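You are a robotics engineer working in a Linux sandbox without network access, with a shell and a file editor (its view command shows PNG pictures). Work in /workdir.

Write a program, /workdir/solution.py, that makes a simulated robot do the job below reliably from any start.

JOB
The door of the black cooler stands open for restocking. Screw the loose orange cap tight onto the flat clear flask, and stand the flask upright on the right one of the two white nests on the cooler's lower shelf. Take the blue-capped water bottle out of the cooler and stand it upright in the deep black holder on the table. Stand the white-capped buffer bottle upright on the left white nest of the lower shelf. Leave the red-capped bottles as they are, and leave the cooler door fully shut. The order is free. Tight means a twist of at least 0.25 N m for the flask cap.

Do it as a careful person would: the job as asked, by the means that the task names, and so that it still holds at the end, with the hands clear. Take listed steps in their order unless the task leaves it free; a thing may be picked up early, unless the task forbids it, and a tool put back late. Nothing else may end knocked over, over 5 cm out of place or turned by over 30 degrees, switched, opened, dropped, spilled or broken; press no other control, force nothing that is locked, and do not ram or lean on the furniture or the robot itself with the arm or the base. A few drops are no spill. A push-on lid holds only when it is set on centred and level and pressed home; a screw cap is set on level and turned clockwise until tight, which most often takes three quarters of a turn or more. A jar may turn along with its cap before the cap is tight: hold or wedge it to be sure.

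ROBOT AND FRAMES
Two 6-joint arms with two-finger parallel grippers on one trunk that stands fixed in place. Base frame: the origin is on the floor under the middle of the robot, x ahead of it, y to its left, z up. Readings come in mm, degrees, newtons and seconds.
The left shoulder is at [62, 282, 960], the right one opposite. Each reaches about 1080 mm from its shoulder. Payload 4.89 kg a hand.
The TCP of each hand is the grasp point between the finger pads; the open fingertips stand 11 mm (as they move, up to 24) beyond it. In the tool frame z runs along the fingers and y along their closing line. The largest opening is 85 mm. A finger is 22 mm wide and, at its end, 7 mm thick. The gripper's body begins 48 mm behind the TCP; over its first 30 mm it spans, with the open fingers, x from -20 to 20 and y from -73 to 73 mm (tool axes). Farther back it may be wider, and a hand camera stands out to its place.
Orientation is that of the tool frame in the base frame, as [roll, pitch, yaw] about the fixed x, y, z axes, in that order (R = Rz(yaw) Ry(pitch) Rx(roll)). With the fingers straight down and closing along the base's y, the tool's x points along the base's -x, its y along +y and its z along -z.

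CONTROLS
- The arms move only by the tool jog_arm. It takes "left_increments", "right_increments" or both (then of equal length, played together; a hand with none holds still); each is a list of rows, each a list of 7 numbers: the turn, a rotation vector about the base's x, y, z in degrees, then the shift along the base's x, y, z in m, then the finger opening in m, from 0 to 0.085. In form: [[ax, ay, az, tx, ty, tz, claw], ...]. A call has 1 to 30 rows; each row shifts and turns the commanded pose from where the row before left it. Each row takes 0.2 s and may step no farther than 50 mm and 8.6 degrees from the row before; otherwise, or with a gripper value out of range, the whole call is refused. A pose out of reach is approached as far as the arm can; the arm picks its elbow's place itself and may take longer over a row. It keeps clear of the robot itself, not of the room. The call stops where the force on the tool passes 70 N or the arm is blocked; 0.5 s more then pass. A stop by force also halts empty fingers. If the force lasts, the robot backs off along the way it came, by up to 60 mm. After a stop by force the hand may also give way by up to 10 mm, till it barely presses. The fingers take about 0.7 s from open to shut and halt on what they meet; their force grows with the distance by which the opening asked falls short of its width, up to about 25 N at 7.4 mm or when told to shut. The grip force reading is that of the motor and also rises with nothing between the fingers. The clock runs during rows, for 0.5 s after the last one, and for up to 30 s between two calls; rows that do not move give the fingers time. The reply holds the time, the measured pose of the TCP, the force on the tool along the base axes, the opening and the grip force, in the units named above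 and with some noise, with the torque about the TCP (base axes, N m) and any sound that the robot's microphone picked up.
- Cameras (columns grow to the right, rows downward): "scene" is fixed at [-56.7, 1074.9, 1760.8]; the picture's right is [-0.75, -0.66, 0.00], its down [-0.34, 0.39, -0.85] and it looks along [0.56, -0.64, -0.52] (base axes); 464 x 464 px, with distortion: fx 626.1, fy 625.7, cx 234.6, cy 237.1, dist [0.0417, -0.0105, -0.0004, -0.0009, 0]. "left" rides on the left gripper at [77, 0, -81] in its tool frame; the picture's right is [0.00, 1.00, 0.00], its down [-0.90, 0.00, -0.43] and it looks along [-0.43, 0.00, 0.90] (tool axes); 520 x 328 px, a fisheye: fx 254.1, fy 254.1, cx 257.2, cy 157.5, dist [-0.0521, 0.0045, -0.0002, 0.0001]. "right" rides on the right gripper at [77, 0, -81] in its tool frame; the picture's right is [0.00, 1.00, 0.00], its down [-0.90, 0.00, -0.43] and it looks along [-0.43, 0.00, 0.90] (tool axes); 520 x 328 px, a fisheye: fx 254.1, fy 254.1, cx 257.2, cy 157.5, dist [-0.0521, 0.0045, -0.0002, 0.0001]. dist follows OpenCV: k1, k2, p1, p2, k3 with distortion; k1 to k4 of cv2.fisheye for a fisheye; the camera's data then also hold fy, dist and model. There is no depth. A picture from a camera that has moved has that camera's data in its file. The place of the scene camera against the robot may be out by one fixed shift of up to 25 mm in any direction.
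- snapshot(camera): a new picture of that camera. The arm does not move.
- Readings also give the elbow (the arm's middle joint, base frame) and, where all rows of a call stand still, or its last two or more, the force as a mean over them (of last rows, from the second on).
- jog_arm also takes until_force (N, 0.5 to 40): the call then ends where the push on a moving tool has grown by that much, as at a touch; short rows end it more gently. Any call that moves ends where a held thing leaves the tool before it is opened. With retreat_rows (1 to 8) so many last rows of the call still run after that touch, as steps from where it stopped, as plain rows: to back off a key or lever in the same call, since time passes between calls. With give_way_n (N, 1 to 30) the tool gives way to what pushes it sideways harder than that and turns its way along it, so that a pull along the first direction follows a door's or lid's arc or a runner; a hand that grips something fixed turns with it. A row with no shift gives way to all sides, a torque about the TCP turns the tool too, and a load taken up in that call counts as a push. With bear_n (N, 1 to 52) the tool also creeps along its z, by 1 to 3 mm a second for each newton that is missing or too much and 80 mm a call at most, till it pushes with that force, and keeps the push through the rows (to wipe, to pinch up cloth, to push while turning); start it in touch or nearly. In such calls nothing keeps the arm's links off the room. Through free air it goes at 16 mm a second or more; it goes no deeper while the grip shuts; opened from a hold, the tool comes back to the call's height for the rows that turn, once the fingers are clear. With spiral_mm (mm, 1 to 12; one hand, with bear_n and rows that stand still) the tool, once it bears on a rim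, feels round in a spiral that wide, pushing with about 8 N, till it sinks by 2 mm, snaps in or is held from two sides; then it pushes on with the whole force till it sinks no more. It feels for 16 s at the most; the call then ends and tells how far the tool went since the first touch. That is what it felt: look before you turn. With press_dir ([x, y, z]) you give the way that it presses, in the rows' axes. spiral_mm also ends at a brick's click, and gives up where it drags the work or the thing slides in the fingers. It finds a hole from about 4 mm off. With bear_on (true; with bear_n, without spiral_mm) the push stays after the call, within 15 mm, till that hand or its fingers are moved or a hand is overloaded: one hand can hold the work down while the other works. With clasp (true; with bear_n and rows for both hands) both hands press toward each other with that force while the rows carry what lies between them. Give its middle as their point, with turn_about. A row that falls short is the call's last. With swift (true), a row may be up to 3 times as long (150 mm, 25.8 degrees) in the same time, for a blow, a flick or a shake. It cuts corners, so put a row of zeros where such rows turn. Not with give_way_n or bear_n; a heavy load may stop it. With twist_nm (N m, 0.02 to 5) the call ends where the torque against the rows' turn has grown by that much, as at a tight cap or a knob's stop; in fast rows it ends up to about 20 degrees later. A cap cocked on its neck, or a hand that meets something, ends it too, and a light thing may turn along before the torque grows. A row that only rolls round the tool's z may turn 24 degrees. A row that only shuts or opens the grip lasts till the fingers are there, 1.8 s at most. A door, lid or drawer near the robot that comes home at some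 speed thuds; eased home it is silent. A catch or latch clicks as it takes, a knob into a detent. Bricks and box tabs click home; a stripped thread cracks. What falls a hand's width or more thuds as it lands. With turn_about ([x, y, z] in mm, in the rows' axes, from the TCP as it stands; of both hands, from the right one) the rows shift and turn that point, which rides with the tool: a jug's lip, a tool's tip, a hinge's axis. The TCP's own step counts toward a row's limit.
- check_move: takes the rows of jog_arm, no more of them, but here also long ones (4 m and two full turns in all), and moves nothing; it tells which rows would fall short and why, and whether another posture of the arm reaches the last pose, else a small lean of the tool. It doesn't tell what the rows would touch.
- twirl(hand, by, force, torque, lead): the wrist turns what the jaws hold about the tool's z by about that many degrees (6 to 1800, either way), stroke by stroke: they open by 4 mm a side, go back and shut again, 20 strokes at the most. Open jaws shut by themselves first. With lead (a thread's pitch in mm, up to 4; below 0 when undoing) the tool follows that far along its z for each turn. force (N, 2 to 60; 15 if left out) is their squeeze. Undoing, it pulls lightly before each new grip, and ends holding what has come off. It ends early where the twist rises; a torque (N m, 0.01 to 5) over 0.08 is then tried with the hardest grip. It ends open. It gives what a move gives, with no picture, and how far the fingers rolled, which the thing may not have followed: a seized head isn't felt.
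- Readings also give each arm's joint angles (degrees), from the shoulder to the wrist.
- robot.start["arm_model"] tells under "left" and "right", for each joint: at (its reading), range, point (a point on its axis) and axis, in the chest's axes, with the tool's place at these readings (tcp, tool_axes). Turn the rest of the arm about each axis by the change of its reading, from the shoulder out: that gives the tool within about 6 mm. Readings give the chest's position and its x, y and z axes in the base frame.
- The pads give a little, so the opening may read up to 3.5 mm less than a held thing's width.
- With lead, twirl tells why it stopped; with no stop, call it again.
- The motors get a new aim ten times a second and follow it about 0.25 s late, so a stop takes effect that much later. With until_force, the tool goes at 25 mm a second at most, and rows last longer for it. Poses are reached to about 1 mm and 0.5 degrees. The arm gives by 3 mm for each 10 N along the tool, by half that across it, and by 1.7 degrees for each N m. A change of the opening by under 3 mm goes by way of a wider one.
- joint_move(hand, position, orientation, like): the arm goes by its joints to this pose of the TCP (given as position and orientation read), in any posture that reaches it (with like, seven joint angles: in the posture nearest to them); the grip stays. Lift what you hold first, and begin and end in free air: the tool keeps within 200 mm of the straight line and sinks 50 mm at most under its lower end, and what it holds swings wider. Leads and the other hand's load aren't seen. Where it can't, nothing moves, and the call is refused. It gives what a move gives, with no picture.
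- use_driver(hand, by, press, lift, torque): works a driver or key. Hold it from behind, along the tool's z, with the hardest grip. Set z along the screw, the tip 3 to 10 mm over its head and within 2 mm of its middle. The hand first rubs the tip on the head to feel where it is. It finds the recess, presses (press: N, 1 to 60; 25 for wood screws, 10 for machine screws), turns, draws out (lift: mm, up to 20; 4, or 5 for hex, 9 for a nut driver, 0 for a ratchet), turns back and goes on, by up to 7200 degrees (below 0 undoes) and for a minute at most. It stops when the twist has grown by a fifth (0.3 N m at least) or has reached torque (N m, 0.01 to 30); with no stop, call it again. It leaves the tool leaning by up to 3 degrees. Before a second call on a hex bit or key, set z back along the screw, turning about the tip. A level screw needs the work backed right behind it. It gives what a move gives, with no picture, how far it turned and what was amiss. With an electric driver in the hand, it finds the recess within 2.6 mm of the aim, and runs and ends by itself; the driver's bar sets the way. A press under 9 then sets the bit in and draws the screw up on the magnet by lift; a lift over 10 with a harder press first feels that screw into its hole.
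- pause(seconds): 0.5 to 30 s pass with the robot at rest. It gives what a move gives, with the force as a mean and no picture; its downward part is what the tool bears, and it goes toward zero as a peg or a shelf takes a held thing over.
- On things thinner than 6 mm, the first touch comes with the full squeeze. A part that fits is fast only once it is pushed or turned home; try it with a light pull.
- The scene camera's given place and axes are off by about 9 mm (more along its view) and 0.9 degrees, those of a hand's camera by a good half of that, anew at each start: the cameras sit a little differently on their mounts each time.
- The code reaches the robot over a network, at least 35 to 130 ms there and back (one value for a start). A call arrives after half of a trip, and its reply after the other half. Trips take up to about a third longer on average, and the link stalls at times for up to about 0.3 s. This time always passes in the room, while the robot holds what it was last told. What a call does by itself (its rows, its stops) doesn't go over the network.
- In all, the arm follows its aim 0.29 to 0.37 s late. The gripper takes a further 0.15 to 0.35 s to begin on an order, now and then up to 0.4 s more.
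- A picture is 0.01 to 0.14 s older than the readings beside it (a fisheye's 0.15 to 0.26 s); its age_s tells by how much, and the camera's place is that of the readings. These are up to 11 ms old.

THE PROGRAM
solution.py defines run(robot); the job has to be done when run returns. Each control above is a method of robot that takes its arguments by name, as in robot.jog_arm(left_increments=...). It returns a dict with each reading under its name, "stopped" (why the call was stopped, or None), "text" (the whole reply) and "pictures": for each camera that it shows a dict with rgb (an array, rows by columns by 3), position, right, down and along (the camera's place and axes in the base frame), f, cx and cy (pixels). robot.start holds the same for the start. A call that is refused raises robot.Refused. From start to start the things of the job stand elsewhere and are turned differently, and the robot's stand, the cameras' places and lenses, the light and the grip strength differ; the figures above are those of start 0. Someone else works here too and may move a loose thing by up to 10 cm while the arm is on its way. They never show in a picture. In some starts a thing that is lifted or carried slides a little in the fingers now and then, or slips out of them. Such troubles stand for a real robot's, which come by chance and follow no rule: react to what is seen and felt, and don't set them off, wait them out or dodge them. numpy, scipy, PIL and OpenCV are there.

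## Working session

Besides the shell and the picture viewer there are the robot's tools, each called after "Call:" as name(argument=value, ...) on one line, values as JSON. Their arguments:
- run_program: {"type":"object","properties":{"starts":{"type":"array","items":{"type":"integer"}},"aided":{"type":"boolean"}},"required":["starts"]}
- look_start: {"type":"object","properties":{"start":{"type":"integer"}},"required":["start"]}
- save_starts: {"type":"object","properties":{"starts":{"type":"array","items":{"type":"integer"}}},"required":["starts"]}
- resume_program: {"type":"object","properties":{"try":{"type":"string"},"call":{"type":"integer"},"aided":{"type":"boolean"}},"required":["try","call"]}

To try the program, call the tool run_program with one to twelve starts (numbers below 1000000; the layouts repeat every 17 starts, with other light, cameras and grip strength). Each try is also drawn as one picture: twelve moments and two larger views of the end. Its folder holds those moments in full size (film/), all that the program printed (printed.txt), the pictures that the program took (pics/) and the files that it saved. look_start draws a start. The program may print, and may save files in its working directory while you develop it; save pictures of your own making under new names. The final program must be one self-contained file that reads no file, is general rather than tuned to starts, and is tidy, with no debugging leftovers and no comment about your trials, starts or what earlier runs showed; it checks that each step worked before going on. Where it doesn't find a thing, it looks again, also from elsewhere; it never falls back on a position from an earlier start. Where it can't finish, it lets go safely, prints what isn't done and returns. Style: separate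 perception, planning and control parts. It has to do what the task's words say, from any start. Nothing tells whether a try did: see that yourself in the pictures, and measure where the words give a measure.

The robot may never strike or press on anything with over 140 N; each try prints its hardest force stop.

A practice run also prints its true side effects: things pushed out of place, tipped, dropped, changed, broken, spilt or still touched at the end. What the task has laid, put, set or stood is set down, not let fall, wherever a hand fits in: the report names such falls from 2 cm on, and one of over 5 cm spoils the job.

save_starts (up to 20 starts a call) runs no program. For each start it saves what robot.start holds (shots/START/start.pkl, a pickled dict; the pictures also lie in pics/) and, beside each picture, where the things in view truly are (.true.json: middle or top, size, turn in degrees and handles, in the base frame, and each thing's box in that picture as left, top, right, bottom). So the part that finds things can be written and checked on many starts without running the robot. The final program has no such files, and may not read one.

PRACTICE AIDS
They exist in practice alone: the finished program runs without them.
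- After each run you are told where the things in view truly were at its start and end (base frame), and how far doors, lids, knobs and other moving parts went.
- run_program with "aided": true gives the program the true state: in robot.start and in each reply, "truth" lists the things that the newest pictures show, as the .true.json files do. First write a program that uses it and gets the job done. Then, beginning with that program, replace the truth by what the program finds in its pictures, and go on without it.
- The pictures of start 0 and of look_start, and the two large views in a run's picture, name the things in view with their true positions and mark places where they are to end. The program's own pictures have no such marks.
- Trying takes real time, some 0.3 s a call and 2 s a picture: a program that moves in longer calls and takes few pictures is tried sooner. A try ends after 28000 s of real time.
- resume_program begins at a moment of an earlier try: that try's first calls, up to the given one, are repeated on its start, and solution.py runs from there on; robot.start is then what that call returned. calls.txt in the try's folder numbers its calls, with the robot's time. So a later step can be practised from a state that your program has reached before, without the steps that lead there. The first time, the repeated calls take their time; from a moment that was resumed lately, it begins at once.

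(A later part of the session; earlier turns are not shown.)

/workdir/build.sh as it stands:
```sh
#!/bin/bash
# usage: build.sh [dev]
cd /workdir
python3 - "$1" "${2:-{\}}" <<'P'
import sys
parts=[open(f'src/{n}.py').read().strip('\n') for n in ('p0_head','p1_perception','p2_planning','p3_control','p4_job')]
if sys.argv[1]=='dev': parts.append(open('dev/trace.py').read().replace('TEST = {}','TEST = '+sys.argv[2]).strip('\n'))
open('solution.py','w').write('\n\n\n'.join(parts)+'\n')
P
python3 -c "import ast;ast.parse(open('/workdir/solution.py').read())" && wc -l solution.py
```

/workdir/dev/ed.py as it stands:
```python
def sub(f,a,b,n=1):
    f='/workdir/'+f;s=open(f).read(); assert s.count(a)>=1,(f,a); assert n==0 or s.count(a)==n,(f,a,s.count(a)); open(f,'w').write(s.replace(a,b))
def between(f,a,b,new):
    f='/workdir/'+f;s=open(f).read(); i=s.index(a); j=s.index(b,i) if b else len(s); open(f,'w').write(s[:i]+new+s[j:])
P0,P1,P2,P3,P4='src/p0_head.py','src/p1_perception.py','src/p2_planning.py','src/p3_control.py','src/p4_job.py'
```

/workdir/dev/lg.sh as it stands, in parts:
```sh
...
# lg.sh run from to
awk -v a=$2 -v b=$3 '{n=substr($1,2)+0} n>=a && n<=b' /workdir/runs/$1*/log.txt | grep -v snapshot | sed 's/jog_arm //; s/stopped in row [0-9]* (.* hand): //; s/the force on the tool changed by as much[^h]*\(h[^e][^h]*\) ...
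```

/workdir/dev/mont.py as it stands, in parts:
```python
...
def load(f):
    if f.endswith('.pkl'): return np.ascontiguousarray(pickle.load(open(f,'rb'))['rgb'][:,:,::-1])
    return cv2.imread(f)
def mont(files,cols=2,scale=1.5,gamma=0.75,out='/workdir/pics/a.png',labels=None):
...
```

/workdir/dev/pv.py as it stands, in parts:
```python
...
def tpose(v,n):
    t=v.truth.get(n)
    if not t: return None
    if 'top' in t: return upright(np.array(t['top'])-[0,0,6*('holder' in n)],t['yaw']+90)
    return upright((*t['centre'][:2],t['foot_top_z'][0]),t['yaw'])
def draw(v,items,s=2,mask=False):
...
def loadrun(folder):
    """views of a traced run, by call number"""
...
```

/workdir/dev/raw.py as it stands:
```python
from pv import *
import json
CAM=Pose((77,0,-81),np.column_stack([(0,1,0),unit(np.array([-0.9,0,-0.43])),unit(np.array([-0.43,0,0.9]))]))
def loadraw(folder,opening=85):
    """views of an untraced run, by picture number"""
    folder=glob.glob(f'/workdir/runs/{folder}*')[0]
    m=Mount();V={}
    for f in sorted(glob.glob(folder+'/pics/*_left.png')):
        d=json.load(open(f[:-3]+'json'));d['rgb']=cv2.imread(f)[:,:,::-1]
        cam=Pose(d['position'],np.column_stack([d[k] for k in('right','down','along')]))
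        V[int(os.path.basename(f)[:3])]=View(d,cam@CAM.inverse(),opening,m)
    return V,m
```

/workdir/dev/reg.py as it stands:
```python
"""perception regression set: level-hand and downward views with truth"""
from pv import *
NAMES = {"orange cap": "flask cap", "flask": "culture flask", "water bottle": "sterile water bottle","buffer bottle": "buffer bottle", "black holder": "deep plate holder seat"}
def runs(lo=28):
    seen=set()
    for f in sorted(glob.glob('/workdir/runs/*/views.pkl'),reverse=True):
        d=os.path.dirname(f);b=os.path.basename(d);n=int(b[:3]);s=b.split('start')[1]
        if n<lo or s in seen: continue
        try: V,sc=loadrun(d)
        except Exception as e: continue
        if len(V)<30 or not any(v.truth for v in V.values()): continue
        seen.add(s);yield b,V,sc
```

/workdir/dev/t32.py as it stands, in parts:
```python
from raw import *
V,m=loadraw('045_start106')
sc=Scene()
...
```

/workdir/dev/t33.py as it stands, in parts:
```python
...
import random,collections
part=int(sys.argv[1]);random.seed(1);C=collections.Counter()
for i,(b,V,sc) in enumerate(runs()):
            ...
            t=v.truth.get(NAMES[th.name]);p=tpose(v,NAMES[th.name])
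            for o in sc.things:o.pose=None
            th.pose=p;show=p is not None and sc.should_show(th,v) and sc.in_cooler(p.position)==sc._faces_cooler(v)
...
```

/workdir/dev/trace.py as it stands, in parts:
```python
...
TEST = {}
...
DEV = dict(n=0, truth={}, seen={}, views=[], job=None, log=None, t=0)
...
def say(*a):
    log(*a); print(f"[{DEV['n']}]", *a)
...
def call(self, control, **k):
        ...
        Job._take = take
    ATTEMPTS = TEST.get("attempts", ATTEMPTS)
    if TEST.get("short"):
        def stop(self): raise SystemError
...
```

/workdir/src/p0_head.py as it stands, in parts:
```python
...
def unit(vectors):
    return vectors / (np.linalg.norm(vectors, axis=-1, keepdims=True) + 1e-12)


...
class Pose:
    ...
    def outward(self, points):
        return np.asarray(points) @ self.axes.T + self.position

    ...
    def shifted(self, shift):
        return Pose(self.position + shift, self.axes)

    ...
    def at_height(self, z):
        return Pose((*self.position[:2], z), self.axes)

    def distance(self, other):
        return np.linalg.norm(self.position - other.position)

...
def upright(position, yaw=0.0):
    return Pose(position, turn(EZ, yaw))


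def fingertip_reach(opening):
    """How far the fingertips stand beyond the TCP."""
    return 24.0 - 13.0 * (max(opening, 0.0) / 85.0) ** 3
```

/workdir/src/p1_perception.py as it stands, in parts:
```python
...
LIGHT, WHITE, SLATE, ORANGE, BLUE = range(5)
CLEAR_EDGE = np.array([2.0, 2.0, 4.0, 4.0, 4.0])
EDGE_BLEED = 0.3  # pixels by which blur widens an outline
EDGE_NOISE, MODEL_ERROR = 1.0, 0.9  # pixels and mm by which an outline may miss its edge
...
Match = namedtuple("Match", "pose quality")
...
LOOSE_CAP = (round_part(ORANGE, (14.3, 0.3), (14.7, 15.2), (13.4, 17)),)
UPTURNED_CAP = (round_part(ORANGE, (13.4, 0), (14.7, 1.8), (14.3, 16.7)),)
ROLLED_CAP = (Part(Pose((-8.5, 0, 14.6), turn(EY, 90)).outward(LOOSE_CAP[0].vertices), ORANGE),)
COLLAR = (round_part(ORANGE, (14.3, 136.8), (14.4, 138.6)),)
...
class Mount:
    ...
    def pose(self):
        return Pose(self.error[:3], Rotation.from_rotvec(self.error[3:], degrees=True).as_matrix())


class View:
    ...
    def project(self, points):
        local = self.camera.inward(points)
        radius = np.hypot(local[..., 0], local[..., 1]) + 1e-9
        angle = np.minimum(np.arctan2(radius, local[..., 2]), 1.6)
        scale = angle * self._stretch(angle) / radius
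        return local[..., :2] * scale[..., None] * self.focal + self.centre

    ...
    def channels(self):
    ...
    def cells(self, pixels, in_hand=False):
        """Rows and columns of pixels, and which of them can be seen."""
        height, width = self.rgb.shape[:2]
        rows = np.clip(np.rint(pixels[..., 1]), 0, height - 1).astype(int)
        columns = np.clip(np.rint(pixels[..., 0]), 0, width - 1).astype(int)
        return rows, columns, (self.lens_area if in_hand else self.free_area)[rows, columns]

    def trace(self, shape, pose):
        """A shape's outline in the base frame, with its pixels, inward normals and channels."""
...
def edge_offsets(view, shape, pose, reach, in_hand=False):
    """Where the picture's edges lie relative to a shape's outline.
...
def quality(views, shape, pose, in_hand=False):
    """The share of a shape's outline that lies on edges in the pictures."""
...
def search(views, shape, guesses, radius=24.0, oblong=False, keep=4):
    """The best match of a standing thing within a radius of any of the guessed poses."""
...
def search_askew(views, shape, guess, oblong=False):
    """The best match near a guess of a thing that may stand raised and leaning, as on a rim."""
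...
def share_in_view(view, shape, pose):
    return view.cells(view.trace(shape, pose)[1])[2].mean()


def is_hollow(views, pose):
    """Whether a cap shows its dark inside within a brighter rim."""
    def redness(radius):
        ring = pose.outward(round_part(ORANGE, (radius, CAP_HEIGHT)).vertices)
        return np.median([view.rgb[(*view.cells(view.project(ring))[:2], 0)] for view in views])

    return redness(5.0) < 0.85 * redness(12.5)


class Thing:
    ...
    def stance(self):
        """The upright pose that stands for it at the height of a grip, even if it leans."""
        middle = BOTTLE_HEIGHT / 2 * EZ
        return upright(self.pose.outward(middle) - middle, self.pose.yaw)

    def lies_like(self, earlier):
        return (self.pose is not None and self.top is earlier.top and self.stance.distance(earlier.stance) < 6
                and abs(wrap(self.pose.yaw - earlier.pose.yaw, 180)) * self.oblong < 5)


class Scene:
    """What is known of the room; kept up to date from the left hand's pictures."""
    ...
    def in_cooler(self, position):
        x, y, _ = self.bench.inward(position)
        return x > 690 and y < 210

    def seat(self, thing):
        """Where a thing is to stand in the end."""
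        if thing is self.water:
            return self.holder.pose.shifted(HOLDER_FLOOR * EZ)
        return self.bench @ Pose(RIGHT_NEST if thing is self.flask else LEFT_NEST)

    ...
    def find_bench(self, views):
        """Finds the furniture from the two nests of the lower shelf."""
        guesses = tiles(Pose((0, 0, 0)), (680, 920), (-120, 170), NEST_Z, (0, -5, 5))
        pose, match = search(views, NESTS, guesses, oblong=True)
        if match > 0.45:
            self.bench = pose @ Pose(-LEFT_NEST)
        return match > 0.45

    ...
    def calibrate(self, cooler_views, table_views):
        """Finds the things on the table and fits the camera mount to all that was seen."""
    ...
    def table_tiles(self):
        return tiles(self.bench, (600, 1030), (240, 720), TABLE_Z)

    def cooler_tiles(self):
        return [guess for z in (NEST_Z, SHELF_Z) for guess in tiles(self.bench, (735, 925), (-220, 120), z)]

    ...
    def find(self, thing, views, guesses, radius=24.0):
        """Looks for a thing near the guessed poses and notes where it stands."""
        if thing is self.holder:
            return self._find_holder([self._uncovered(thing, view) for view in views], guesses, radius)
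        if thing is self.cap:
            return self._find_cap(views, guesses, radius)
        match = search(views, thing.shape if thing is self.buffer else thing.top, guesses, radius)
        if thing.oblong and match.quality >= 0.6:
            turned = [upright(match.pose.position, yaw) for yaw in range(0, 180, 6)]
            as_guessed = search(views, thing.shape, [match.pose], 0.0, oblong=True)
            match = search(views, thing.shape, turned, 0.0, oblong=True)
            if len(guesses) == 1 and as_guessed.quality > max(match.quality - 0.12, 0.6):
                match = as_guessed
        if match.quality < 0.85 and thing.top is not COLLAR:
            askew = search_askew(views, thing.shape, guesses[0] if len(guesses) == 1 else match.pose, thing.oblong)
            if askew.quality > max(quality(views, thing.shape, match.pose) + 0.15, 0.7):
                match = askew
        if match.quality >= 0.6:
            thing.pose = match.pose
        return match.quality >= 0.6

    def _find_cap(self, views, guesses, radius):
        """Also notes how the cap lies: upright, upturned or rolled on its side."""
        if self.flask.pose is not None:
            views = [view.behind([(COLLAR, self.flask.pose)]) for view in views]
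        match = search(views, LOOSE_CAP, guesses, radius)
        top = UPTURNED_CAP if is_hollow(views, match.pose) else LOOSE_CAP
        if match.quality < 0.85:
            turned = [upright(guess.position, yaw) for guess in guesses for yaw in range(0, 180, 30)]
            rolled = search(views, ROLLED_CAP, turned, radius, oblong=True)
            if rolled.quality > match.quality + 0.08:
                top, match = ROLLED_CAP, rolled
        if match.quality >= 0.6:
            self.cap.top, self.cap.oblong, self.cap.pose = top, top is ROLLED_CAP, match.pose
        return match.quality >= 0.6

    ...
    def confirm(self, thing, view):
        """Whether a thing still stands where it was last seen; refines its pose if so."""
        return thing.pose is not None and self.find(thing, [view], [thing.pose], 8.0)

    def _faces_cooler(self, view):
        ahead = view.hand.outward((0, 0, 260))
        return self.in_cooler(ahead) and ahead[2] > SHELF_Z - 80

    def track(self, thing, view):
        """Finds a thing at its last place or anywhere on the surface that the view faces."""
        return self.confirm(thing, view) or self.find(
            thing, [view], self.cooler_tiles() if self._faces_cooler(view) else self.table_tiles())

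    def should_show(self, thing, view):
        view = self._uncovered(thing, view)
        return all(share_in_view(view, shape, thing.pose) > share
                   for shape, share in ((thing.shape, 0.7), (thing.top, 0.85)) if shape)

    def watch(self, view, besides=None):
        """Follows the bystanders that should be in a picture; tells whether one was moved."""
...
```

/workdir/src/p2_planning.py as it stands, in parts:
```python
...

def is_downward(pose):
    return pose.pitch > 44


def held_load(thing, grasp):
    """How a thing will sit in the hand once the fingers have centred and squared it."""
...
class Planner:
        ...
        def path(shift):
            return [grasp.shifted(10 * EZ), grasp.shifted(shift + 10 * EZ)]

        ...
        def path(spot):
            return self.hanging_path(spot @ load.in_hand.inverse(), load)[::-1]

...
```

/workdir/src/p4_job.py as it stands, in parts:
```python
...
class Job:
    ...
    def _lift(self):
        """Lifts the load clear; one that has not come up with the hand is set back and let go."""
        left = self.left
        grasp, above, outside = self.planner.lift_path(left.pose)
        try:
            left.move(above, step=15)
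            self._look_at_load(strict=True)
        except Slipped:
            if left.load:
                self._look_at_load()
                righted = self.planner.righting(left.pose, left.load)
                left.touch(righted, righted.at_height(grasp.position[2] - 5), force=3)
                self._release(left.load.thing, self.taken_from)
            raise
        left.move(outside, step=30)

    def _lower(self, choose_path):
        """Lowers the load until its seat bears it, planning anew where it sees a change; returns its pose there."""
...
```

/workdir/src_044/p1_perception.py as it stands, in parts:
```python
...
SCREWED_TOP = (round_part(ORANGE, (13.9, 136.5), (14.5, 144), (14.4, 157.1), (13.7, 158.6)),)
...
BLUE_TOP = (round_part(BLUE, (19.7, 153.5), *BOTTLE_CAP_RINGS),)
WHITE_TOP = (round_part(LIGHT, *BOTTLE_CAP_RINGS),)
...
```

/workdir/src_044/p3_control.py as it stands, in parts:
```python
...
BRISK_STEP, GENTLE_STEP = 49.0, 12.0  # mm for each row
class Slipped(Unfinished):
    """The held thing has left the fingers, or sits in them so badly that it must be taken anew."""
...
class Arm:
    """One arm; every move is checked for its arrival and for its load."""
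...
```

```bash
cd /workdir/dev && cat > t34.py <<'P'
from reg import *
# channel values inside each kind of cap
tops={'sterile water bottle':BLUE_TOP,'buffer bottle':WHITE_TOP,'medium bottle':WHITE_TOP,'culture flask':SCREWED_TOP}
R={k:[] for k in tops}
for b,V,sc in runs():
    for n,v in list(V.items())[::2]:
        if v.load: continue
        for name,top in tops.items():
            p=tpose(v,name)
            if p is None or share_in_view(v,top,p)<.9 or (name=='culture flask' and v.hand.pitch>44): continue
            if name=='medium bottle' and not(v.hand.pitch<44 and v.hand.position[2]>1050 and v.hand.position[1]<150 and p.position[2]<1100): continue
            m=top[0].vertices.mean(0);r,c,s=v.cells(v.project(p.outward((m+top[0].vertices)/2)))
            ch=np.median(v.channels[:,r,c],1);R[name].append([*ch,ch[0]-ch[1]])
for k,A in R.items():
    A=np.array(A);print(k,len(A));print(np.percentile(A,[0,1,5,50,95,99,100],axis=0).T)
P
python3 t34.py; python3 - <<'P'
from reg import *
ims=[]
for r,n in (('038_start10',124),('043_start1',151)):
    V,sc=loadrun('/workdir/runs/'+r);v=V[n];p=tpose(v,'culture flask');sc.flask.top=SCREWED_TOP
    print(v.truth['culture flask'],quality([v],SCREWED_TOP,p),quality([v],sc.flask.shape,p))
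    ims.append(draw(v,[(sc.flask.shape,p)]))
mont(ims,2,0.75,1)
P
```

```text
sterile water bottle 163
[[ 234.3  267.7  277.7  293.6  305.2  309.2  312.4]
 [ 171.2  184.4  189.8  215.   238.1  260.1  270.4]
 [-119.7  -33.8   -4.6   13.    29.9   35.8   43.4]
 [ -69.3  -67.1  -63.4  -54.1  -42.6  -28.7    5.8]
 [ -13.9   60.6   84.6  108.   125.   128.2  133.6]
 [   0.    13.6   51.9   79.5  101.9  109.2  120.1]]
buffer bottle 275
[[ 292.4  306.3  311.1  321.2  331.4  334.6  335.8]
 [ 232.2  306.3  311.1  321.2  331.4  334.6  335.8]
 [-170.6 -170.3 -167.3 -155.6 -140.  -130.2   -7.5]
 [ -46.    -1.8    0.3    9.6   16.1   17.8   18.6]
 [ -43.4  -42.6  -40.3  -28.   -10.3   -3.3   87.5]
 [   0.     0.     0.     0.     0.     0.    60.1]]
medium bottle 40
[[ 258.   258.1  259.   269.8  278.2  281.1  281.3]
 [ 133.3  135.   137.9  153.5  170.5  174.1  174.4]
 [-275.9 -274.4 -271.  -259.9 -245.4 -240.1 -238.3]
 [  10.    10.    10.    10.    10.    13.5   15.8]
 [-125.2 -124.7 -122.4 -108.3  -99.6  -94.   -91.6]
 [  98.    98.5  102.7  118.2  126.6  134.1  135.8]]
culture flask 191
[[ 242.2  251.3  264.9  292.8  307.1  308.6  309.4]
 [  26.6   32.8   40.    96.2  147.7  225.9  272.3]
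 [-376.8 -371.9 -356.8 -331.9 -306.8 -196.     4.6]
 [ -48.6   38.3   82.8  100.1  112.3  116.3  118.7]
 [-203.5 -197.3 -189.6 -170.6 -142.   -62.9  100.5]
 [  27.5   67.7  157.1  193.5  231.9  247.2  251.2]]
{'name': 'culture flask', 'centre': [821.0, 488.0, 878.0], 'size': [82.0, 39.0, 156.0], 'yaw': -1.0, 'tilt': 0, 'foot_top_z': [800.0, 956.0]} 0.0614903900968141 0.17998547350092878
{'name': 'culture flask', 'centre': [820.0, 442.0, 878.0], 'size': [82.0, 39.0, 156.0], 'yaw': 179.0, 'tilt': 0, 'foot_top_z': [800.0, 956.0]} 0.4998535113641774 0.44110138835530066
```

View /workdir/pics/a.png

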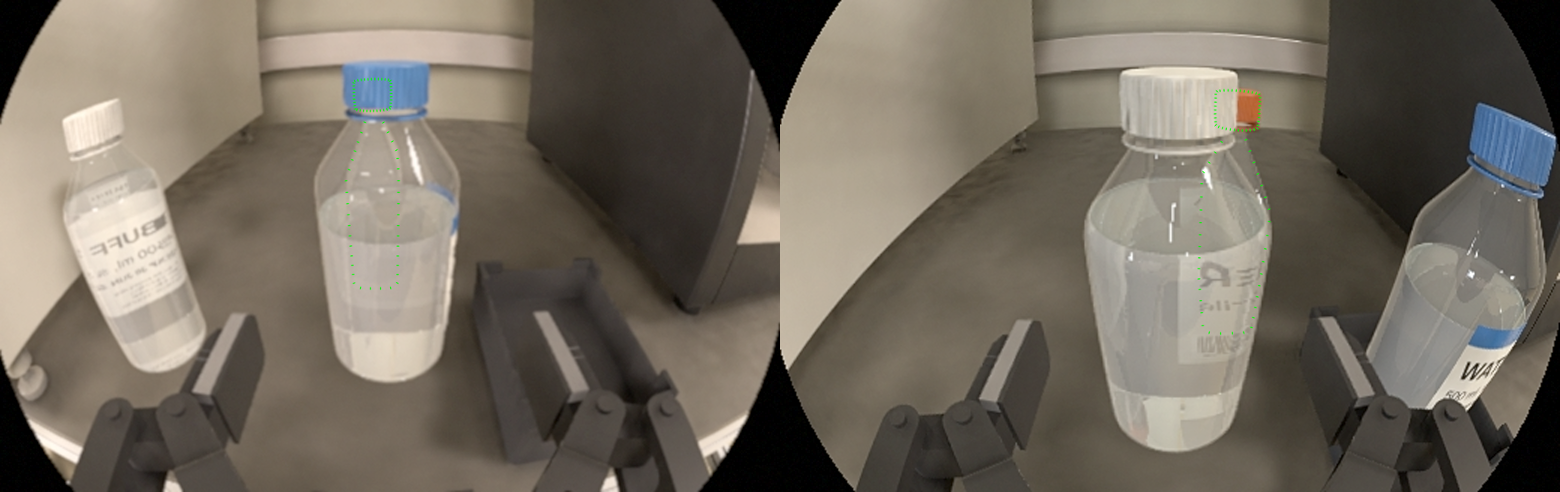

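```bash
cd /workdir/dev && python3 - <<'P'
from ed import *
sub(P1,'''EDGE_BLEED = 0.3''','''CAP_COLOURS = {WHITE: 265.0, ORANGE: 35.0, BLUE: 40.0}  # the least value inside such a cap
EDGE_BLEED = 0.3''')
sub(P1,'''def is_hollow(views, pose):''','''def has_colour(views, cap, pose):
    """Whether the middle of a bottle's or flask's cap shows the right colour."""
    points = pose.outward((cap.vertices + cap.vertices.mean(0)) / 2)
    cells = [view.cells(view.project(points)) for view in views]
    values = np.concatenate([view.channels[cap.channel, rows[shown], columns[shown]]
                             for view, (rows, columns, shown) in zip(views, cells)])
    return np.sum(values > CAP_COLOURS[cap.channel]) > len(values) / 2


def is_hollow(views, pose):''')
between(P1,'''        match = search(views, thing.shape if thing is self.buffer else thing.top, guesses, radius)''','''    def _find_cap(''','''        return self._find_vessel(thing, views, guesses, radius)

    def _find_vessel(self, thing, views, guesses, radius):
        """Goes by the top first; where that is in doubt, the whole shape decides."""
        near, capped = len(guesses) == 1, thing.top is not COLLAR
        match = search(views, thing.shape if thing is self.buffer else thing.top, guesses, radius)
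        if thing.oblong and match.quality >= 0.6:
            turned = [upright(match.pose.position, yaw) for yaw in range(0, 180, 6)]
            as_guessed = search(views, thing.shape, [match.pose], 0.0, oblong=True)
            match = search(views, thing.shape, turned, 0.0, oblong=True)
            if near and as_guessed.quality > max(match.quality - 0.12, 0.6):
                match = as_guessed
        if capped and match.quality < 0.85:
            match = Match(match.pose, quality(views, thing.shape, match.pose))
            askew = search_askew(views, thing.shape, guesses[0] if near else match.pose, thing.oblong)
            if askew.quality > max(match.quality + 0.15, 0.7):
                match = askew
        if match.quality < 0.6 or (capped and not has_colour(views, thing.top[0], match.pose)):
            return False
        thing.pose = match.pose
        return True

''')
P
sed -i 's/random.seed(1)/random.seed(int(sys.argv[2]))/; s/if key not in(.ok.,.none.)/if key not in("ok","none") and not (key=="lean" and lean<2.5)/' t33.py
export OMP_NUM_THREADS=1; (timeout 560 python3 t33.py 0 1 > /tmp/a0.txt 2>&1 &) ; timeout 560 python3 t33.py 1 1 > /tmp/a1.txt 2>&1; sleep 20; cat /tmp/a0.txt /tmp/a1.txt
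```

```text
042_start11 239 water bottle blind off show False [697.5 442.8 800. ] [ 7.5 -2.2 -6. ] lean 0.0 hand [ 530.8  546.3 1164.6] 0.77 0.69
041_start59 144 water bottle blind miss show True False None lean 0.0 hand [585.2 389.1 914.2] False
038_start10 124 flask blind miss show True False None lean 0.0 hand [612.8 478.3 905.7] False
038_start10 124 flask confirm miss show True False None lean 0.0 hand [612.8 478.3 905.7] False
038_start10 143 water bottle blind miss show True False None lean 0.0 hand [580.2 365.2 915.8] False
035_start46 159 water bottle blind miss show True False None lean 0.0 hand [584.8 358.3 919.4] False
035_start42 144 water bottle blind miss show True False None lean 0.0 hand [584.2 386.2 914.5] False
035_start42 160 water bottle blind off show False [705.2 368.3 800. ] [ 15.2 -16.7  -6. ] lean 0.0 hand [665.1 545.1 967.7] 0.86 0.52
030_start33 138 water bottle blind miss show True False None lean 0.0 hand [553.5 417.6 915.9] False
029_start31 150 water bottle blind miss show True False None lean 0.0 hand [577.3 384.3 913.4] False
028_start26 168 water bottle blind off show False [738.3 394.8 804.5] [-5.1  9.  -1.5] lean 0.3 hand [661.3 608.1 906.8] 0.99 0.88
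[(('buffer bottle', 'blind', 'none'), 70), (('buffer bottle', 'blind', 'ok'), 83), (('buffer bottle', 'confirm', 'ok'), 80), (('flask', 'blind', 'miss'), 1), (('flask', 'blind', 'none'), 69), (('flask', 'blind', 'ok'), 83), (('flask', 'confirm', 'miss'), 1), (('flask', 'confirm', 'ok'), 83), (('water bottle', 'blind', 'lean'), 7), (('water bottle', 'blind', 'miss'), 6), (('water bottle', 'blind', 'none'), 87), (('water bottle', 'blind', 'off'), 3), (('water bottle', 'blind', 'ok'), 50), (('water bottle', 'confirm', 'ok'), 62)]
043_start1 151 flask blind miss show True False None lean 0.0 hand [662.5 482.3 903.6] False
043_start1 151 flask confirm miss show True False None lean 0.0 hand [662.5 482.3 903.6] False
035_start45 144 water bottle blind miss show True False None lean 0.0 hand [580.6 448.9 914.2] False
035_start43 164 water bottle blind miss show True False None lean 0.0 hand [635.2 385.8 911.8] False
030_start30 198 water bottle blind miss show True False None lean 0.0 hand [595.9 577.3 906.8] False
030_start30 200 water bottle blind miss show True False None lean 0.0 hand [645.7 575.8 901. ] False
030_start30 157 water bottle blind miss show True False None lean 0.0 hand [581.  446.9 915. ] False
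030_start30 167 water bottle blind miss show True False None lean 0.0 hand [641.1 568.9 902.2] False
029_start39 135 water bottle blind miss show True False None lean 0.0 hand [614.8 420.1 913.3] False
029_start35 144 water bottle blind off show False [687.  348.  807.8] [-5.1  7.9  1.8] lean 1.4 hand [603.2 558.5 903.1] 0.99 0.88
029_start35 136 water bottle blind miss show True False None lean 0.0 hand [580.8 340.8 912.4] False
[(('buffer bottle', 'blind', 'none'), 80), (('buffer bottle', 'blind', 'ok'), 64), (('buffer bottle', 'confirm', 'ok'), 57), (('flask', 'blind', 'miss'), 1), (('flask', 'blind', 'none'), 50), (('flask', 'blind', 'ok'), 93), (('flask', 'confirm', 'miss'), 1), (('flask', 'confirm', 'ok'), 92), (('water bottle', 'blind', 'lean'), 7), (('water bottle', 'blind', 'miss'), 8), (('water bottle', 'blind', 'none'), 79), (('water bottle', 'blind', 'off'), 1), (('water bottle', 'blind', 'ok'), 49), (('water bottle', 'confirm', 'lean'), 2), (('water bottle', 'confirm', 'ok'), 60)]
```

```bash
cd /workdir && diff -r src_044 src | head -170; ls runs | tail -3
```

```text
diff -r src_044/p0_head.py src/p0_head.py
36d35
< DOOR_LENGTH = 575.0
diff -r src_044/p1_perception.py src/p1_perception.py
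6,7c6,8
< LIGHT, SLATE, ORANGE, BLUE = range(4)
< CLEAR_EDGE = np.array([2.0, 4.0, 4.0, 4.0])
---
> LIGHT, WHITE, SLATE, ORANGE, BLUE = range(5)
> CLEAR_EDGE = np.array([2.0, 2.0, 4.0, 4.0, 4.0])
> CAP_COLOURS = {WHITE: 265.0, ORANGE: 35.0, BLUE: 40.0}  # the least value inside such a cap
8a10
> EDGE_NOISE, MODEL_ERROR = 1.0, 0.9  # pixels and mm by which an outline may miss its edge
46c48
< WHITE_TOP = (round_part(LIGHT, *BOTTLE_CAP_RINGS),)
---
> WHITE_TOP = (round_part(WHITE, *BOTTLE_CAP_RINGS),)
131c133,135
<         return np.stack([light, slate, orange, blue - red])
---
>         colour = 60 * np.log((self.rgb.max(2) + 15) / (self.rgb.min(2) + 15))
>         white = light - 4 * np.maximum(colour - 24, 0)
>         return np.stack([light, white, slate, orange, blue - red])
219,220c223,226
<         _, _, offsets, strengths = edge_offsets(view, shape, pose, 2.0, in_hand)
<         hits += np.nansum(strengths * np.exp(-0.5 * (offsets / 1.2) ** 2))
---
>         distance = np.linalg.norm(pose.outward(shape[0].vertices.mean(0)) - view.camera.position)
>         tolerance = 1.2 if in_hand else np.hypot(EDGE_NOISE, MODEL_ERROR * view.focal[0] / distance)
>         _, _, offsets, strengths = edge_offsets(view, shape, pose, 1.7 * tolerance, in_hand)
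>         hits += np.nansum(strengths * np.exp(-0.5 * (offsets / tolerance) ** 2))
309a316,326
> def search_askew(views, shape, guess, oblong=False):
>     """The best match near a guess of a thing that may stand raised and leaning, as on a rim."""
>     shifts = standing(guess) + [Freedom(EZ, None, 5.0)]
>     pose, = adjust([(views, shape[:1], guess, shifts)], (12, 8, 5, 3, 2))
>     top = pose.outward(shape[0].vertices.mean(0))
>     leans = [pose.turned(unit(lean), np.linalg.norm(lean), top) for lean in grid(EX, EY, 10.0, 2.0)]
>     pose = max(leans, key=lambda lean: quality(views, shape, lean) - 0.5 * np.hypot(*lean.axes[2, :2]))
>     pose, = adjust([(views, shape, pose, shifts + [Freedom(axis, top, 3.0) for axis in np.eye(3)[:2 + oblong]])])
>     return Match(pose, quality(views, shape, pose))
> 
> 
320a338,346
> def has_colour(views, cap, pose):
>     """Whether the middle of a bottle's or flask's cap shows the right colour."""
>     points = pose.outward((cap.vertices + cap.vertices.mean(0)) / 2)
>     cells = [view.cells(view.project(points)) for view in views]
>     values = np.concatenate([view.channels[cap.channel, rows[shown], columns[shown]]
>                              for view, (rows, columns, shown) in zip(views, cells)])
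>     return np.sum(values > CAP_COLOURS[cap.channel]) > len(values) / 2
> 
> 
341a368,373
>     @property
>     def stance(self):
>         """The upright pose that stands for it at the height of a grip, even if it leans."""
>         middle = BOTTLE_HEIGHT / 2 * EZ
>         return upright(self.pose.outward(middle) - middle, self.pose.yaw)
> 
343c375
<         return (self.pose is not None and self.top is earlier.top and self.pose.distance(earlier.pose) < 6
---
>         return (self.pose is not None and self.top is earlier.top and self.stance.distance(earlier.stance) < 6
434a467,471
>         return self._find_vessel(thing, views, guesses, radius)
> 
>     def _find_vessel(self, thing, views, guesses, radius):
>         """Goes by the top first; where that is in doubt, the whole shape decides."""
>         near, capped = len(guesses) == 1, thing.top is not COLLAR
440c477
<             if len(guesses) == 1 and as_guessed.quality > max(match.quality - 0.12, 0.6):
---
>             if near and as_guessed.quality > max(match.quality - 0.12, 0.6):
442,444c479,487
<         if match.quality >= 0.6:
<             thing.pose = match.pose
<         return match.quality >= 0.6
---
>         if capped and match.quality < 0.85:
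>             match = Match(match.pose, quality(views, thing.shape, match.pose))
>             askew = search_askew(views, thing.shape, guesses[0] if near else match.pose, thing.oblong)
>             if askew.quality > max(match.quality + 0.15, 0.7):
>                 match = askew
>         if match.quality < 0.6 or (capped and not has_colour(views, thing.top[0], match.pose)):
>             return False
>         thing.pose = match.pose
>         return True
diff -r src_044/p2_planning.py src/p2_planning.py
119c119
<     in_hand = grasp.inverse() @ upright(thing.pose.position, yaw)
---
>     in_hand = grasp.inverse() @ upright(thing.stance.position, yaw)
216a217
>         bearer = scene.holder if scene.water in besides else None
218c219
<                                        "support" if thing is scene.holder and scene.water in besides else "wall", rounding)
---
>                                        "support" if thing is bearer else "wall", rounding)
361c362,363
<         shifts = [distance * turn(EZ, azimuth)[:, 0] for distance in range(30, 211, 30) for azimuth in range(0, 360, 20)]
---
>         shifts = [distance * turn(EZ, azimuth)[:, 0]
>                   for distance in range(30, 211, 30) for azimuth in range(0, 360, 20)]
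498c500
<             options = [Option(self._side_pose(thing, thing.pose, wrap(thing.pose.yaw, 180) + swing, steeper),
---
>             options = [Option(self._side_pose(thing, thing.stance, wrap(thing.pose.yaw, 180) + swing, steeper),
502c504
<             options = [Option(self._side_pose(thing, thing.pose, usual + swing), abs(swing) / 6)
---
>             options = [Option(self._side_pose(thing, thing.stance, usual + swing), abs(swing) / 6)
diff -r src_044/p4_job.py src/p4_job.py
132c132
<                 met = left.touch(grasp.shifted(thing.pose.position - planned.pose.position), force=8, step=5)
---
>                 met = left.touch(grasp.shifted(thing.stance.position - planned.stance.position), force=8, step=5)
135c135
<                     self.taken_from, thing.pose = thing.pose, None
---
>                     self.taken_from, thing.pose = thing.stance, None
384a385
>         print(f"The cap is tight: it resists with {twists[-1]:.2f} N m.")
045_start114
045_start115
045_start116
```

```bash
cd /workdir/dev && python3 - <<'P'
from ed import *
between(P1,'''    def track(self, thing, view):''','''    def should_show(''','''    def track(self, thing, view):
        """Finds a thing at its last place or anywhere on the surfaces that the view faces."""
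        guesses = self.cooler_tiles() if self._faces_cooler(view) else self.table_tiles()
        if thing is self.water and self.holder.pose is not None:
            guesses.append(self.seat(thing))
        return self.confirm(thing, view) or self.find(thing, [view], guesses)

''')
P
cat > t35.py <<'P'
"""old against new tolerance: cap attitude, the collar test, the hanging flask, the holder"""
from pv import *
import pv,collections,re
def setup(old):
    pv.EDGE_NOISE,pv.MODEL_ERROR=(1.2,0) if old else (1.0,0.9)
C=collections.Counter();col=[];hold=[]
for f in sorted(glob.glob('/workdir/runs/*/views.pkl')):
    d=os.path.dirname(f);b=os.path.basename(d)
    if int(b[:3])<28 or int(b[:3])%2!=int(sys.argv[1]): continue
    try: V,sc=loadrun(d)
    except Exception: continue
    log=open(d+'/log.txt').read()
    for n,v in V.items():
        t=v.truth.get('flask cap')
        if t and not v.load and t['centre'][2]<830 and v.hand.pitch>44 and n>16:
            kind='rolled' if 45<t['tilt']<135 else 'upturned' if t['tilt']>135 else 'upright'
            g=upright((*t['centre'][:2],800))
            if share_in_view(v,LOOSE_CAP,g)<.85 or t['centre'][2]>816: continue
            res=[]
            for old in (1,0):
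                setup(old);sc.flask.pose=None;ok=sc.find(sc.cap,[v],[g],8.)
                res.append('none' if not ok else 'rolled' if sc.cap.top is ROLLED_CAP else 'upturned' if sc.cap.top is UPTURNED_CAP else 'upright')
            C[(kind,*res)]+=1
            if res[1]!=kind: print(b,n,kind,res,v.hand.position)
        if re.search(rf'\[{n} \d+s\] snapshot _lift_by_cap',log) and v.load:
            p=(v.hand@v.load.in_hand).at_height(800);q=[]
            for old in (1,0): setup(old);q.append(search([v],COLLAR,[upright(p.position)]).quality)
            col.append(q)
print(sorted(C.items()));np.set_printoptions(precision=2);print(len(col),np.percentile(col,[50,90,100],axis=0))
P
export OMP_NUM_THREADS=1; (timeout 560 python3 t35.py 0 > /tmp/a0.txt 2>&1 &) ; timeout 560 python3 t35.py 1 > /tmp/a1.txt 2>&1; sleep 45; cat /tmp/a0.txt /tmp/a1.txt
```

```text
032_start30 74 upturned ['upright', 'upright'] [ 790.7  481.5 1079. ]
034_start15 28 upturned ['upright', 'upright'] [ 640.8  480.3 1150. ]
036_start12 90 upright ['rolled', 'rolled'] [ 759.   520.8 1090.6]
042_start7 19 upright ['none', 'none'] [788.7 469.  995.8]
[(('upright', 'none', 'none'), 1), (('upright', 'rolled', 'rolled'), 1), (('upright', 'upright', 'upright'), 126), (('upturned', 'upright', 'upright'), 2), (('upturned', 'upturned', 'upturned'), 28)]
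22 [[0.33 0.38]
 [0.38 0.42]
 [0.41 0.45]]
031_start33 17 rolled ['upright', 'upright'] [ 740.7  544.4 1090.3]
031_start33 19 rolled ['upright', 'upright'] [ 769.9  504.7 1080.3]
031_start33 25 rolled ['upright', 'upright'] [ 761.5  495.2 1105.1]
031_start33 27 rolled ['upright', 'upright'] [ 791.6  454.5 1094.7]
033_start0 68 rolled ['rolled', 'upright'] [842.3 582.6 894.9]
033_start5 242 upright ['none', 'none'] [ 790.1  480.4 1080.4]
041_start58 21 upright ['none', 'none'] [788.9 467.6 996.6]
[(('rolled', 'rolled', 'rolled'), 2), (('rolled', 'rolled', 'upright'), 1), (('rolled', 'upright', 'upright'), 4), (('upright', 'none', 'none'), 2), (('upright', 'upright', 'upright'), 86), (('upturned', 'upturned', 'upturned'), 4)]
23 [[0.37 0.41]
 [0.43 0.46]
 [0.46 0.49]]
```

```bash
cd /workdir/dev && python3 - <<'P'
from ed import *
sub(P1,"EDGE_NOISE, MODEL_ERROR = 1.0, 0.9  # pixels and mm by which an outline may miss its edge\n",
       "EDGE_NOISE = 1.2  # pixels by which an outline may miss its edge\nHEIGHT_ERROR = 0.85  # mm; seen from the side, it adds to that\n")
sub(P1,'''        tolerance = 1.2 if in_hand else np.hypot(EDGE_NOISE, MODEL_ERROR * view.focal[0] / distance)
        _, _, offsets, strengths = edge_offsets(view, shape, pose, 1.7 * tolerance, in_hand)
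''','''        play = 0.0 if in_hand or is_downward(view.hand) else HEIGHT_ERROR * view.focal[0] / distance
        tolerance = np.hypot(EDGE_NOISE, play)
        _, _, offsets, strengths = edge_offsets(view, shape, pose, tolerance + 0.8, in_hand)
''')
sub(P2,'''def is_downward(pose):
    return pose.pitch > 44


''','')
sub(P0,'''def fingertip_reach(opening):''','''def is_downward(pose):
    return pose.pitch > 44


def fingertip_reach(opening):''')
P
cat > t36.py <<'P'
from raw import *
def setup(run):
    V,m=loadraw(run);sc=Scene();ks=list(V);cv=[V[k] for k in ks[1:3]]
    sc.find_bench(cv[:1]);sc.calibrate(cv,[V[k] for k in ks[3:7]]);sc.find(sc.water,cv,sc.cooler_tiles());sc.flask.top=SCREWED_TOP;sc.cap.pose=None
    return V,sc
V,sc=setup('045_start106');sc.flask.pose=upright((846,-84,1015),168)
for k in (160,163,165,167,171,174,176,178,187,197,206,245,248,259,262,264,266,270):
    if k==245: sc.water.pose=None;pl=None
    else: pl=copy(sc.water)
    ok=sc.track(sc.water,V[k]);mv=sc.watch(V[k],besides=sc.water)
    print(k,ok,sc.water.stance.position,pl and sc.water.lies_like(pl),mv,'%.2f'%quality([V[k]],BLUE_TOP,sc.water.pose))
V,sc=setup('045_start108');sc.flask.pose=upright((799,-83,1015),171);sc.water.pose=upright((689,415,806))
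for k in (193,195,198,201,205,207,209):
    sc.buffer.pose=None;ok=sc.track(sc.buffer,V[k]);print(k,ok,ok and sc.buffer.pose.position)
P
export OMP_NUM_THREADS=1; python3 t36.py; sed -i 's/for o in sc.things:o.pose=None/for o in sc.things:o.pose=None\n            sc.holder.pose=tpose(v,NAMES["black holder"])/' t33.py; (timeout 500 python3 t33.py 0 2 > /tmp/a0.txt 2>&1 &) ; timeout 500 python3 t33.py 1 2 > /tmp/a1.txt 2>&1; sleep 20; cat /tmp/a0.txt /tmp/a1.txt
```

```text
160 True [ 850.    50.3 1015. ] True False 0.84
163 True [ 850.3   50.9 1015. ] True False 0.92
165 True [ 853.    49.7 1015. ] True False 0.86
167 True [ 849.    49.9 1015.9] True False 0.97
171 True [ 849.3   50.4 1015.9] True False 0.99
174 True [ 847.9   50.4 1015.9] True False 0.97
176 True [ 849.6   50.3 1015.9] True False 0.98
178 True [ 849.1   50.3 1015.9] True False 0.98
187 True [ 849.4   50.  1015.9] True False 0.97
197 True [ 849.3   50.2 1015.9] True False 0.97
206 True [ 849.6   50.1 1015.9] True False 0.96
245 True [ 807.1   53.4 1018.1] None False 0.99
248 True [ 806.5   53.6 1018.1] True False 0.99
259 True [ 806.1   53.9 1018.1] True False 0.98
262 True [ 804.4   54.1 1018.1] True False 0.98
264 True [ 806.5   53.7 1018.1] True False 0.99
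266 True [ 803.9   53.9 1018.1] True False 0.98
270 True [ 803.8   54.1 1018.1] True False 0.98
193 True [651.1 662.5 800. ]
195 True [652.1 664.3 800. ]
198 False False
201 False False
205 False False
207 True [651.5 664.2 800. ]
209 True [650.9 662.7 800. ]
038_start10 126 flask blind miss show True False None lean 0.0 hand [664.  478.6 903.2] False
038_start10 126 flask confirm miss show True False None lean 0.0 hand [664.  478.6 903.2] False
043_start1 151 flask blind miss show True False None lean 0.0 hand [662.5 482.3 903.6] False
043_start1 151 flask confirm miss show True False None lean 0.0 hand [662.5 482.3 903.6] False
029_start35 142 water bottle blind off show True [684.6 349.3 808.2] [-7.9  9.5  2.2] lean 1.7 hand [556.9 559.9 906.2] 0.98 0.87
029_start35 142 water bottle confirm off show True [684.8 349.1 808.2] [-7.8  9.3  2.2] lean 1.7 hand [556.9 559.9 906.2] 0.98 0.88
[(('buffer bottle', 'blind', 'none'), 75), (('buffer bottle', 'blind', 'ok'), 69), (('buffer bottle', 'confirm', 'ok'), 63), (('flask', 'blind', 'miss'), 1), (('flask', 'blind', 'none'), 57), (('flask', 'blind', 'ok'), 86), (('flask', 'confirm', 'miss'), 1), (('flask', 'confirm', 'ok'), 85), (('water bottle', 'blind', 'lean'), 2), (('water bottle', 'blind', 'none'), 80), (('water bottle', 'blind', 'off'), 1), (('water bottle', 'blind', 'ok'), 61), (('water bottle', 'confirm', 'lean'), 2), (('water bottle', 'confirm', 'off'), 1), (('water bottle', 'confirm', 'ok'), 58)]
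```

```bash
sleep 20; cat /tmp/a0.txt; pgrep -fa t33; cd /workdir; cat dev/lg.sh
```

```text
038_start10 126 flask blind miss show True False None lean 0.0 hand [664.  478.6 903.2] False
038_start10 126 flask confirm miss show True False None lean 0.0 hand [664.  478.6 903.2] False
[(('buffer bottle', 'blind', 'none'), 78), (('buffer bottle', 'blind', 'ok'), 75), (('buffer bottle', 'confirm', 'ok'), 72), (('flask', 'blind', 'miss'), 1), (('flask', 'blind', 'none'), 61), (('flask', 'blind', 'ok'), 91), (('flask', 'confirm', 'miss'), 1), (('flask', 'confirm', 'ok'), 91), (('water bottle', 'blind', 'lean'), 2), (('water bottle', 'blind', 'none'), 84), (('water bottle', 'blind', 'ok'), 67), (('water bottle', 'confirm', 'lean'), 1), (('water bottle', 'confirm', 'ok'), 66)]
#!/bin/bash
# lg.sh run from to
awk -v a=$2 -v b=$3 '{n=substr($1,2)+0} n>=a && n<=b' /workdir/runs/$1*/log.txt | grep -v snapshot | sed 's/jog_arm //; s/stopped in row [0-9]* (.* hand): //; s/the force on the tool changed by as much[^h]*\(h[^e][^h]*\)*/TOUCH /; s/ {} / /; s/ q6 [-0-9.]*//' | cut -c1-190
```

```bash
cd /workdir/dev && python3 - <<'P'
from ed import *
sub(P4,'''            raise
        left.move(outside, step=30)
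''','''            raise
        left.move(outside, step=GENTLE_STEP if self.scene.in_cooler(grasp.position) else 30)
''')
sub('dev/trace.py','''    ATTEMPTS = TEST.get("attempts", ATTEMPTS)
''','''    if TEST.get("slipout"):
        def let_go(arm, aim, before, tag):
            here = arm.pose; d = unit(aim.position - here.position)
            _move(arm, here.shifted(d * before), step=12)
            say("TEST slipout", tag, arm.load.thing.name, "%.0f" % before); w = (arm.load.width + 8) / 1000; arm.load = None
            arm.link.call("jog_arm", left_increments=[[0, 0, 0, *map(float, d * 0.004), w]] * 5 + [[0] * 6 + [w]] * 4)
            arm.asked_opening = 0; raise Slipped("TEST slipout")
        def due(arm, tag):
            key = (arm.load.thing.name, tag)
            if key in DEV: return False
            DEV[key] = 1; return random.random() < TEST["slipout"]
        _move, _touch = Arm.move, Arm.touch
        def move(self, *poses, **k):
            if self.load and self.flipped and traceback.extract_stack()[-2].name == "_lift":
                gap = poses[-1].position - self.pose.position; cooler = DEV["job"].scene.in_cooler(self.pose.position)
                if abs(gap[2]) < 10 and cooler and due(self, "out"): let_go(self, poses[-1], random.uniform(0, 40), "out")
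                if 40 < gap[2] < 70 and due(self, "lift"): let_go(self, poses[-1], random.uniform(0, 25), "lift")
            return _move(self, *poses, **k)
        def touch(self, *poses, **k):
            if self.load and self.flipped and traceback.extract_stack()[-2].name == "_lower":
                if DEV["job"].scene.in_cooler(poses[-1].position) and due(self, "in"): let_go(self, poses[-1], self.pose.distance(poses[-1]) - random.uniform(25, 60), "in")
            return _touch(self, *poses, **k)
        Arm.move, Arm.touch = move, touch
    ATTEMPTS = TEST.get("attempts", ATTEMPTS)
''')
P
cd .. && ./build.sh dev 'dict(slipout=0.7)'
```

```text
2101 solution.py
```

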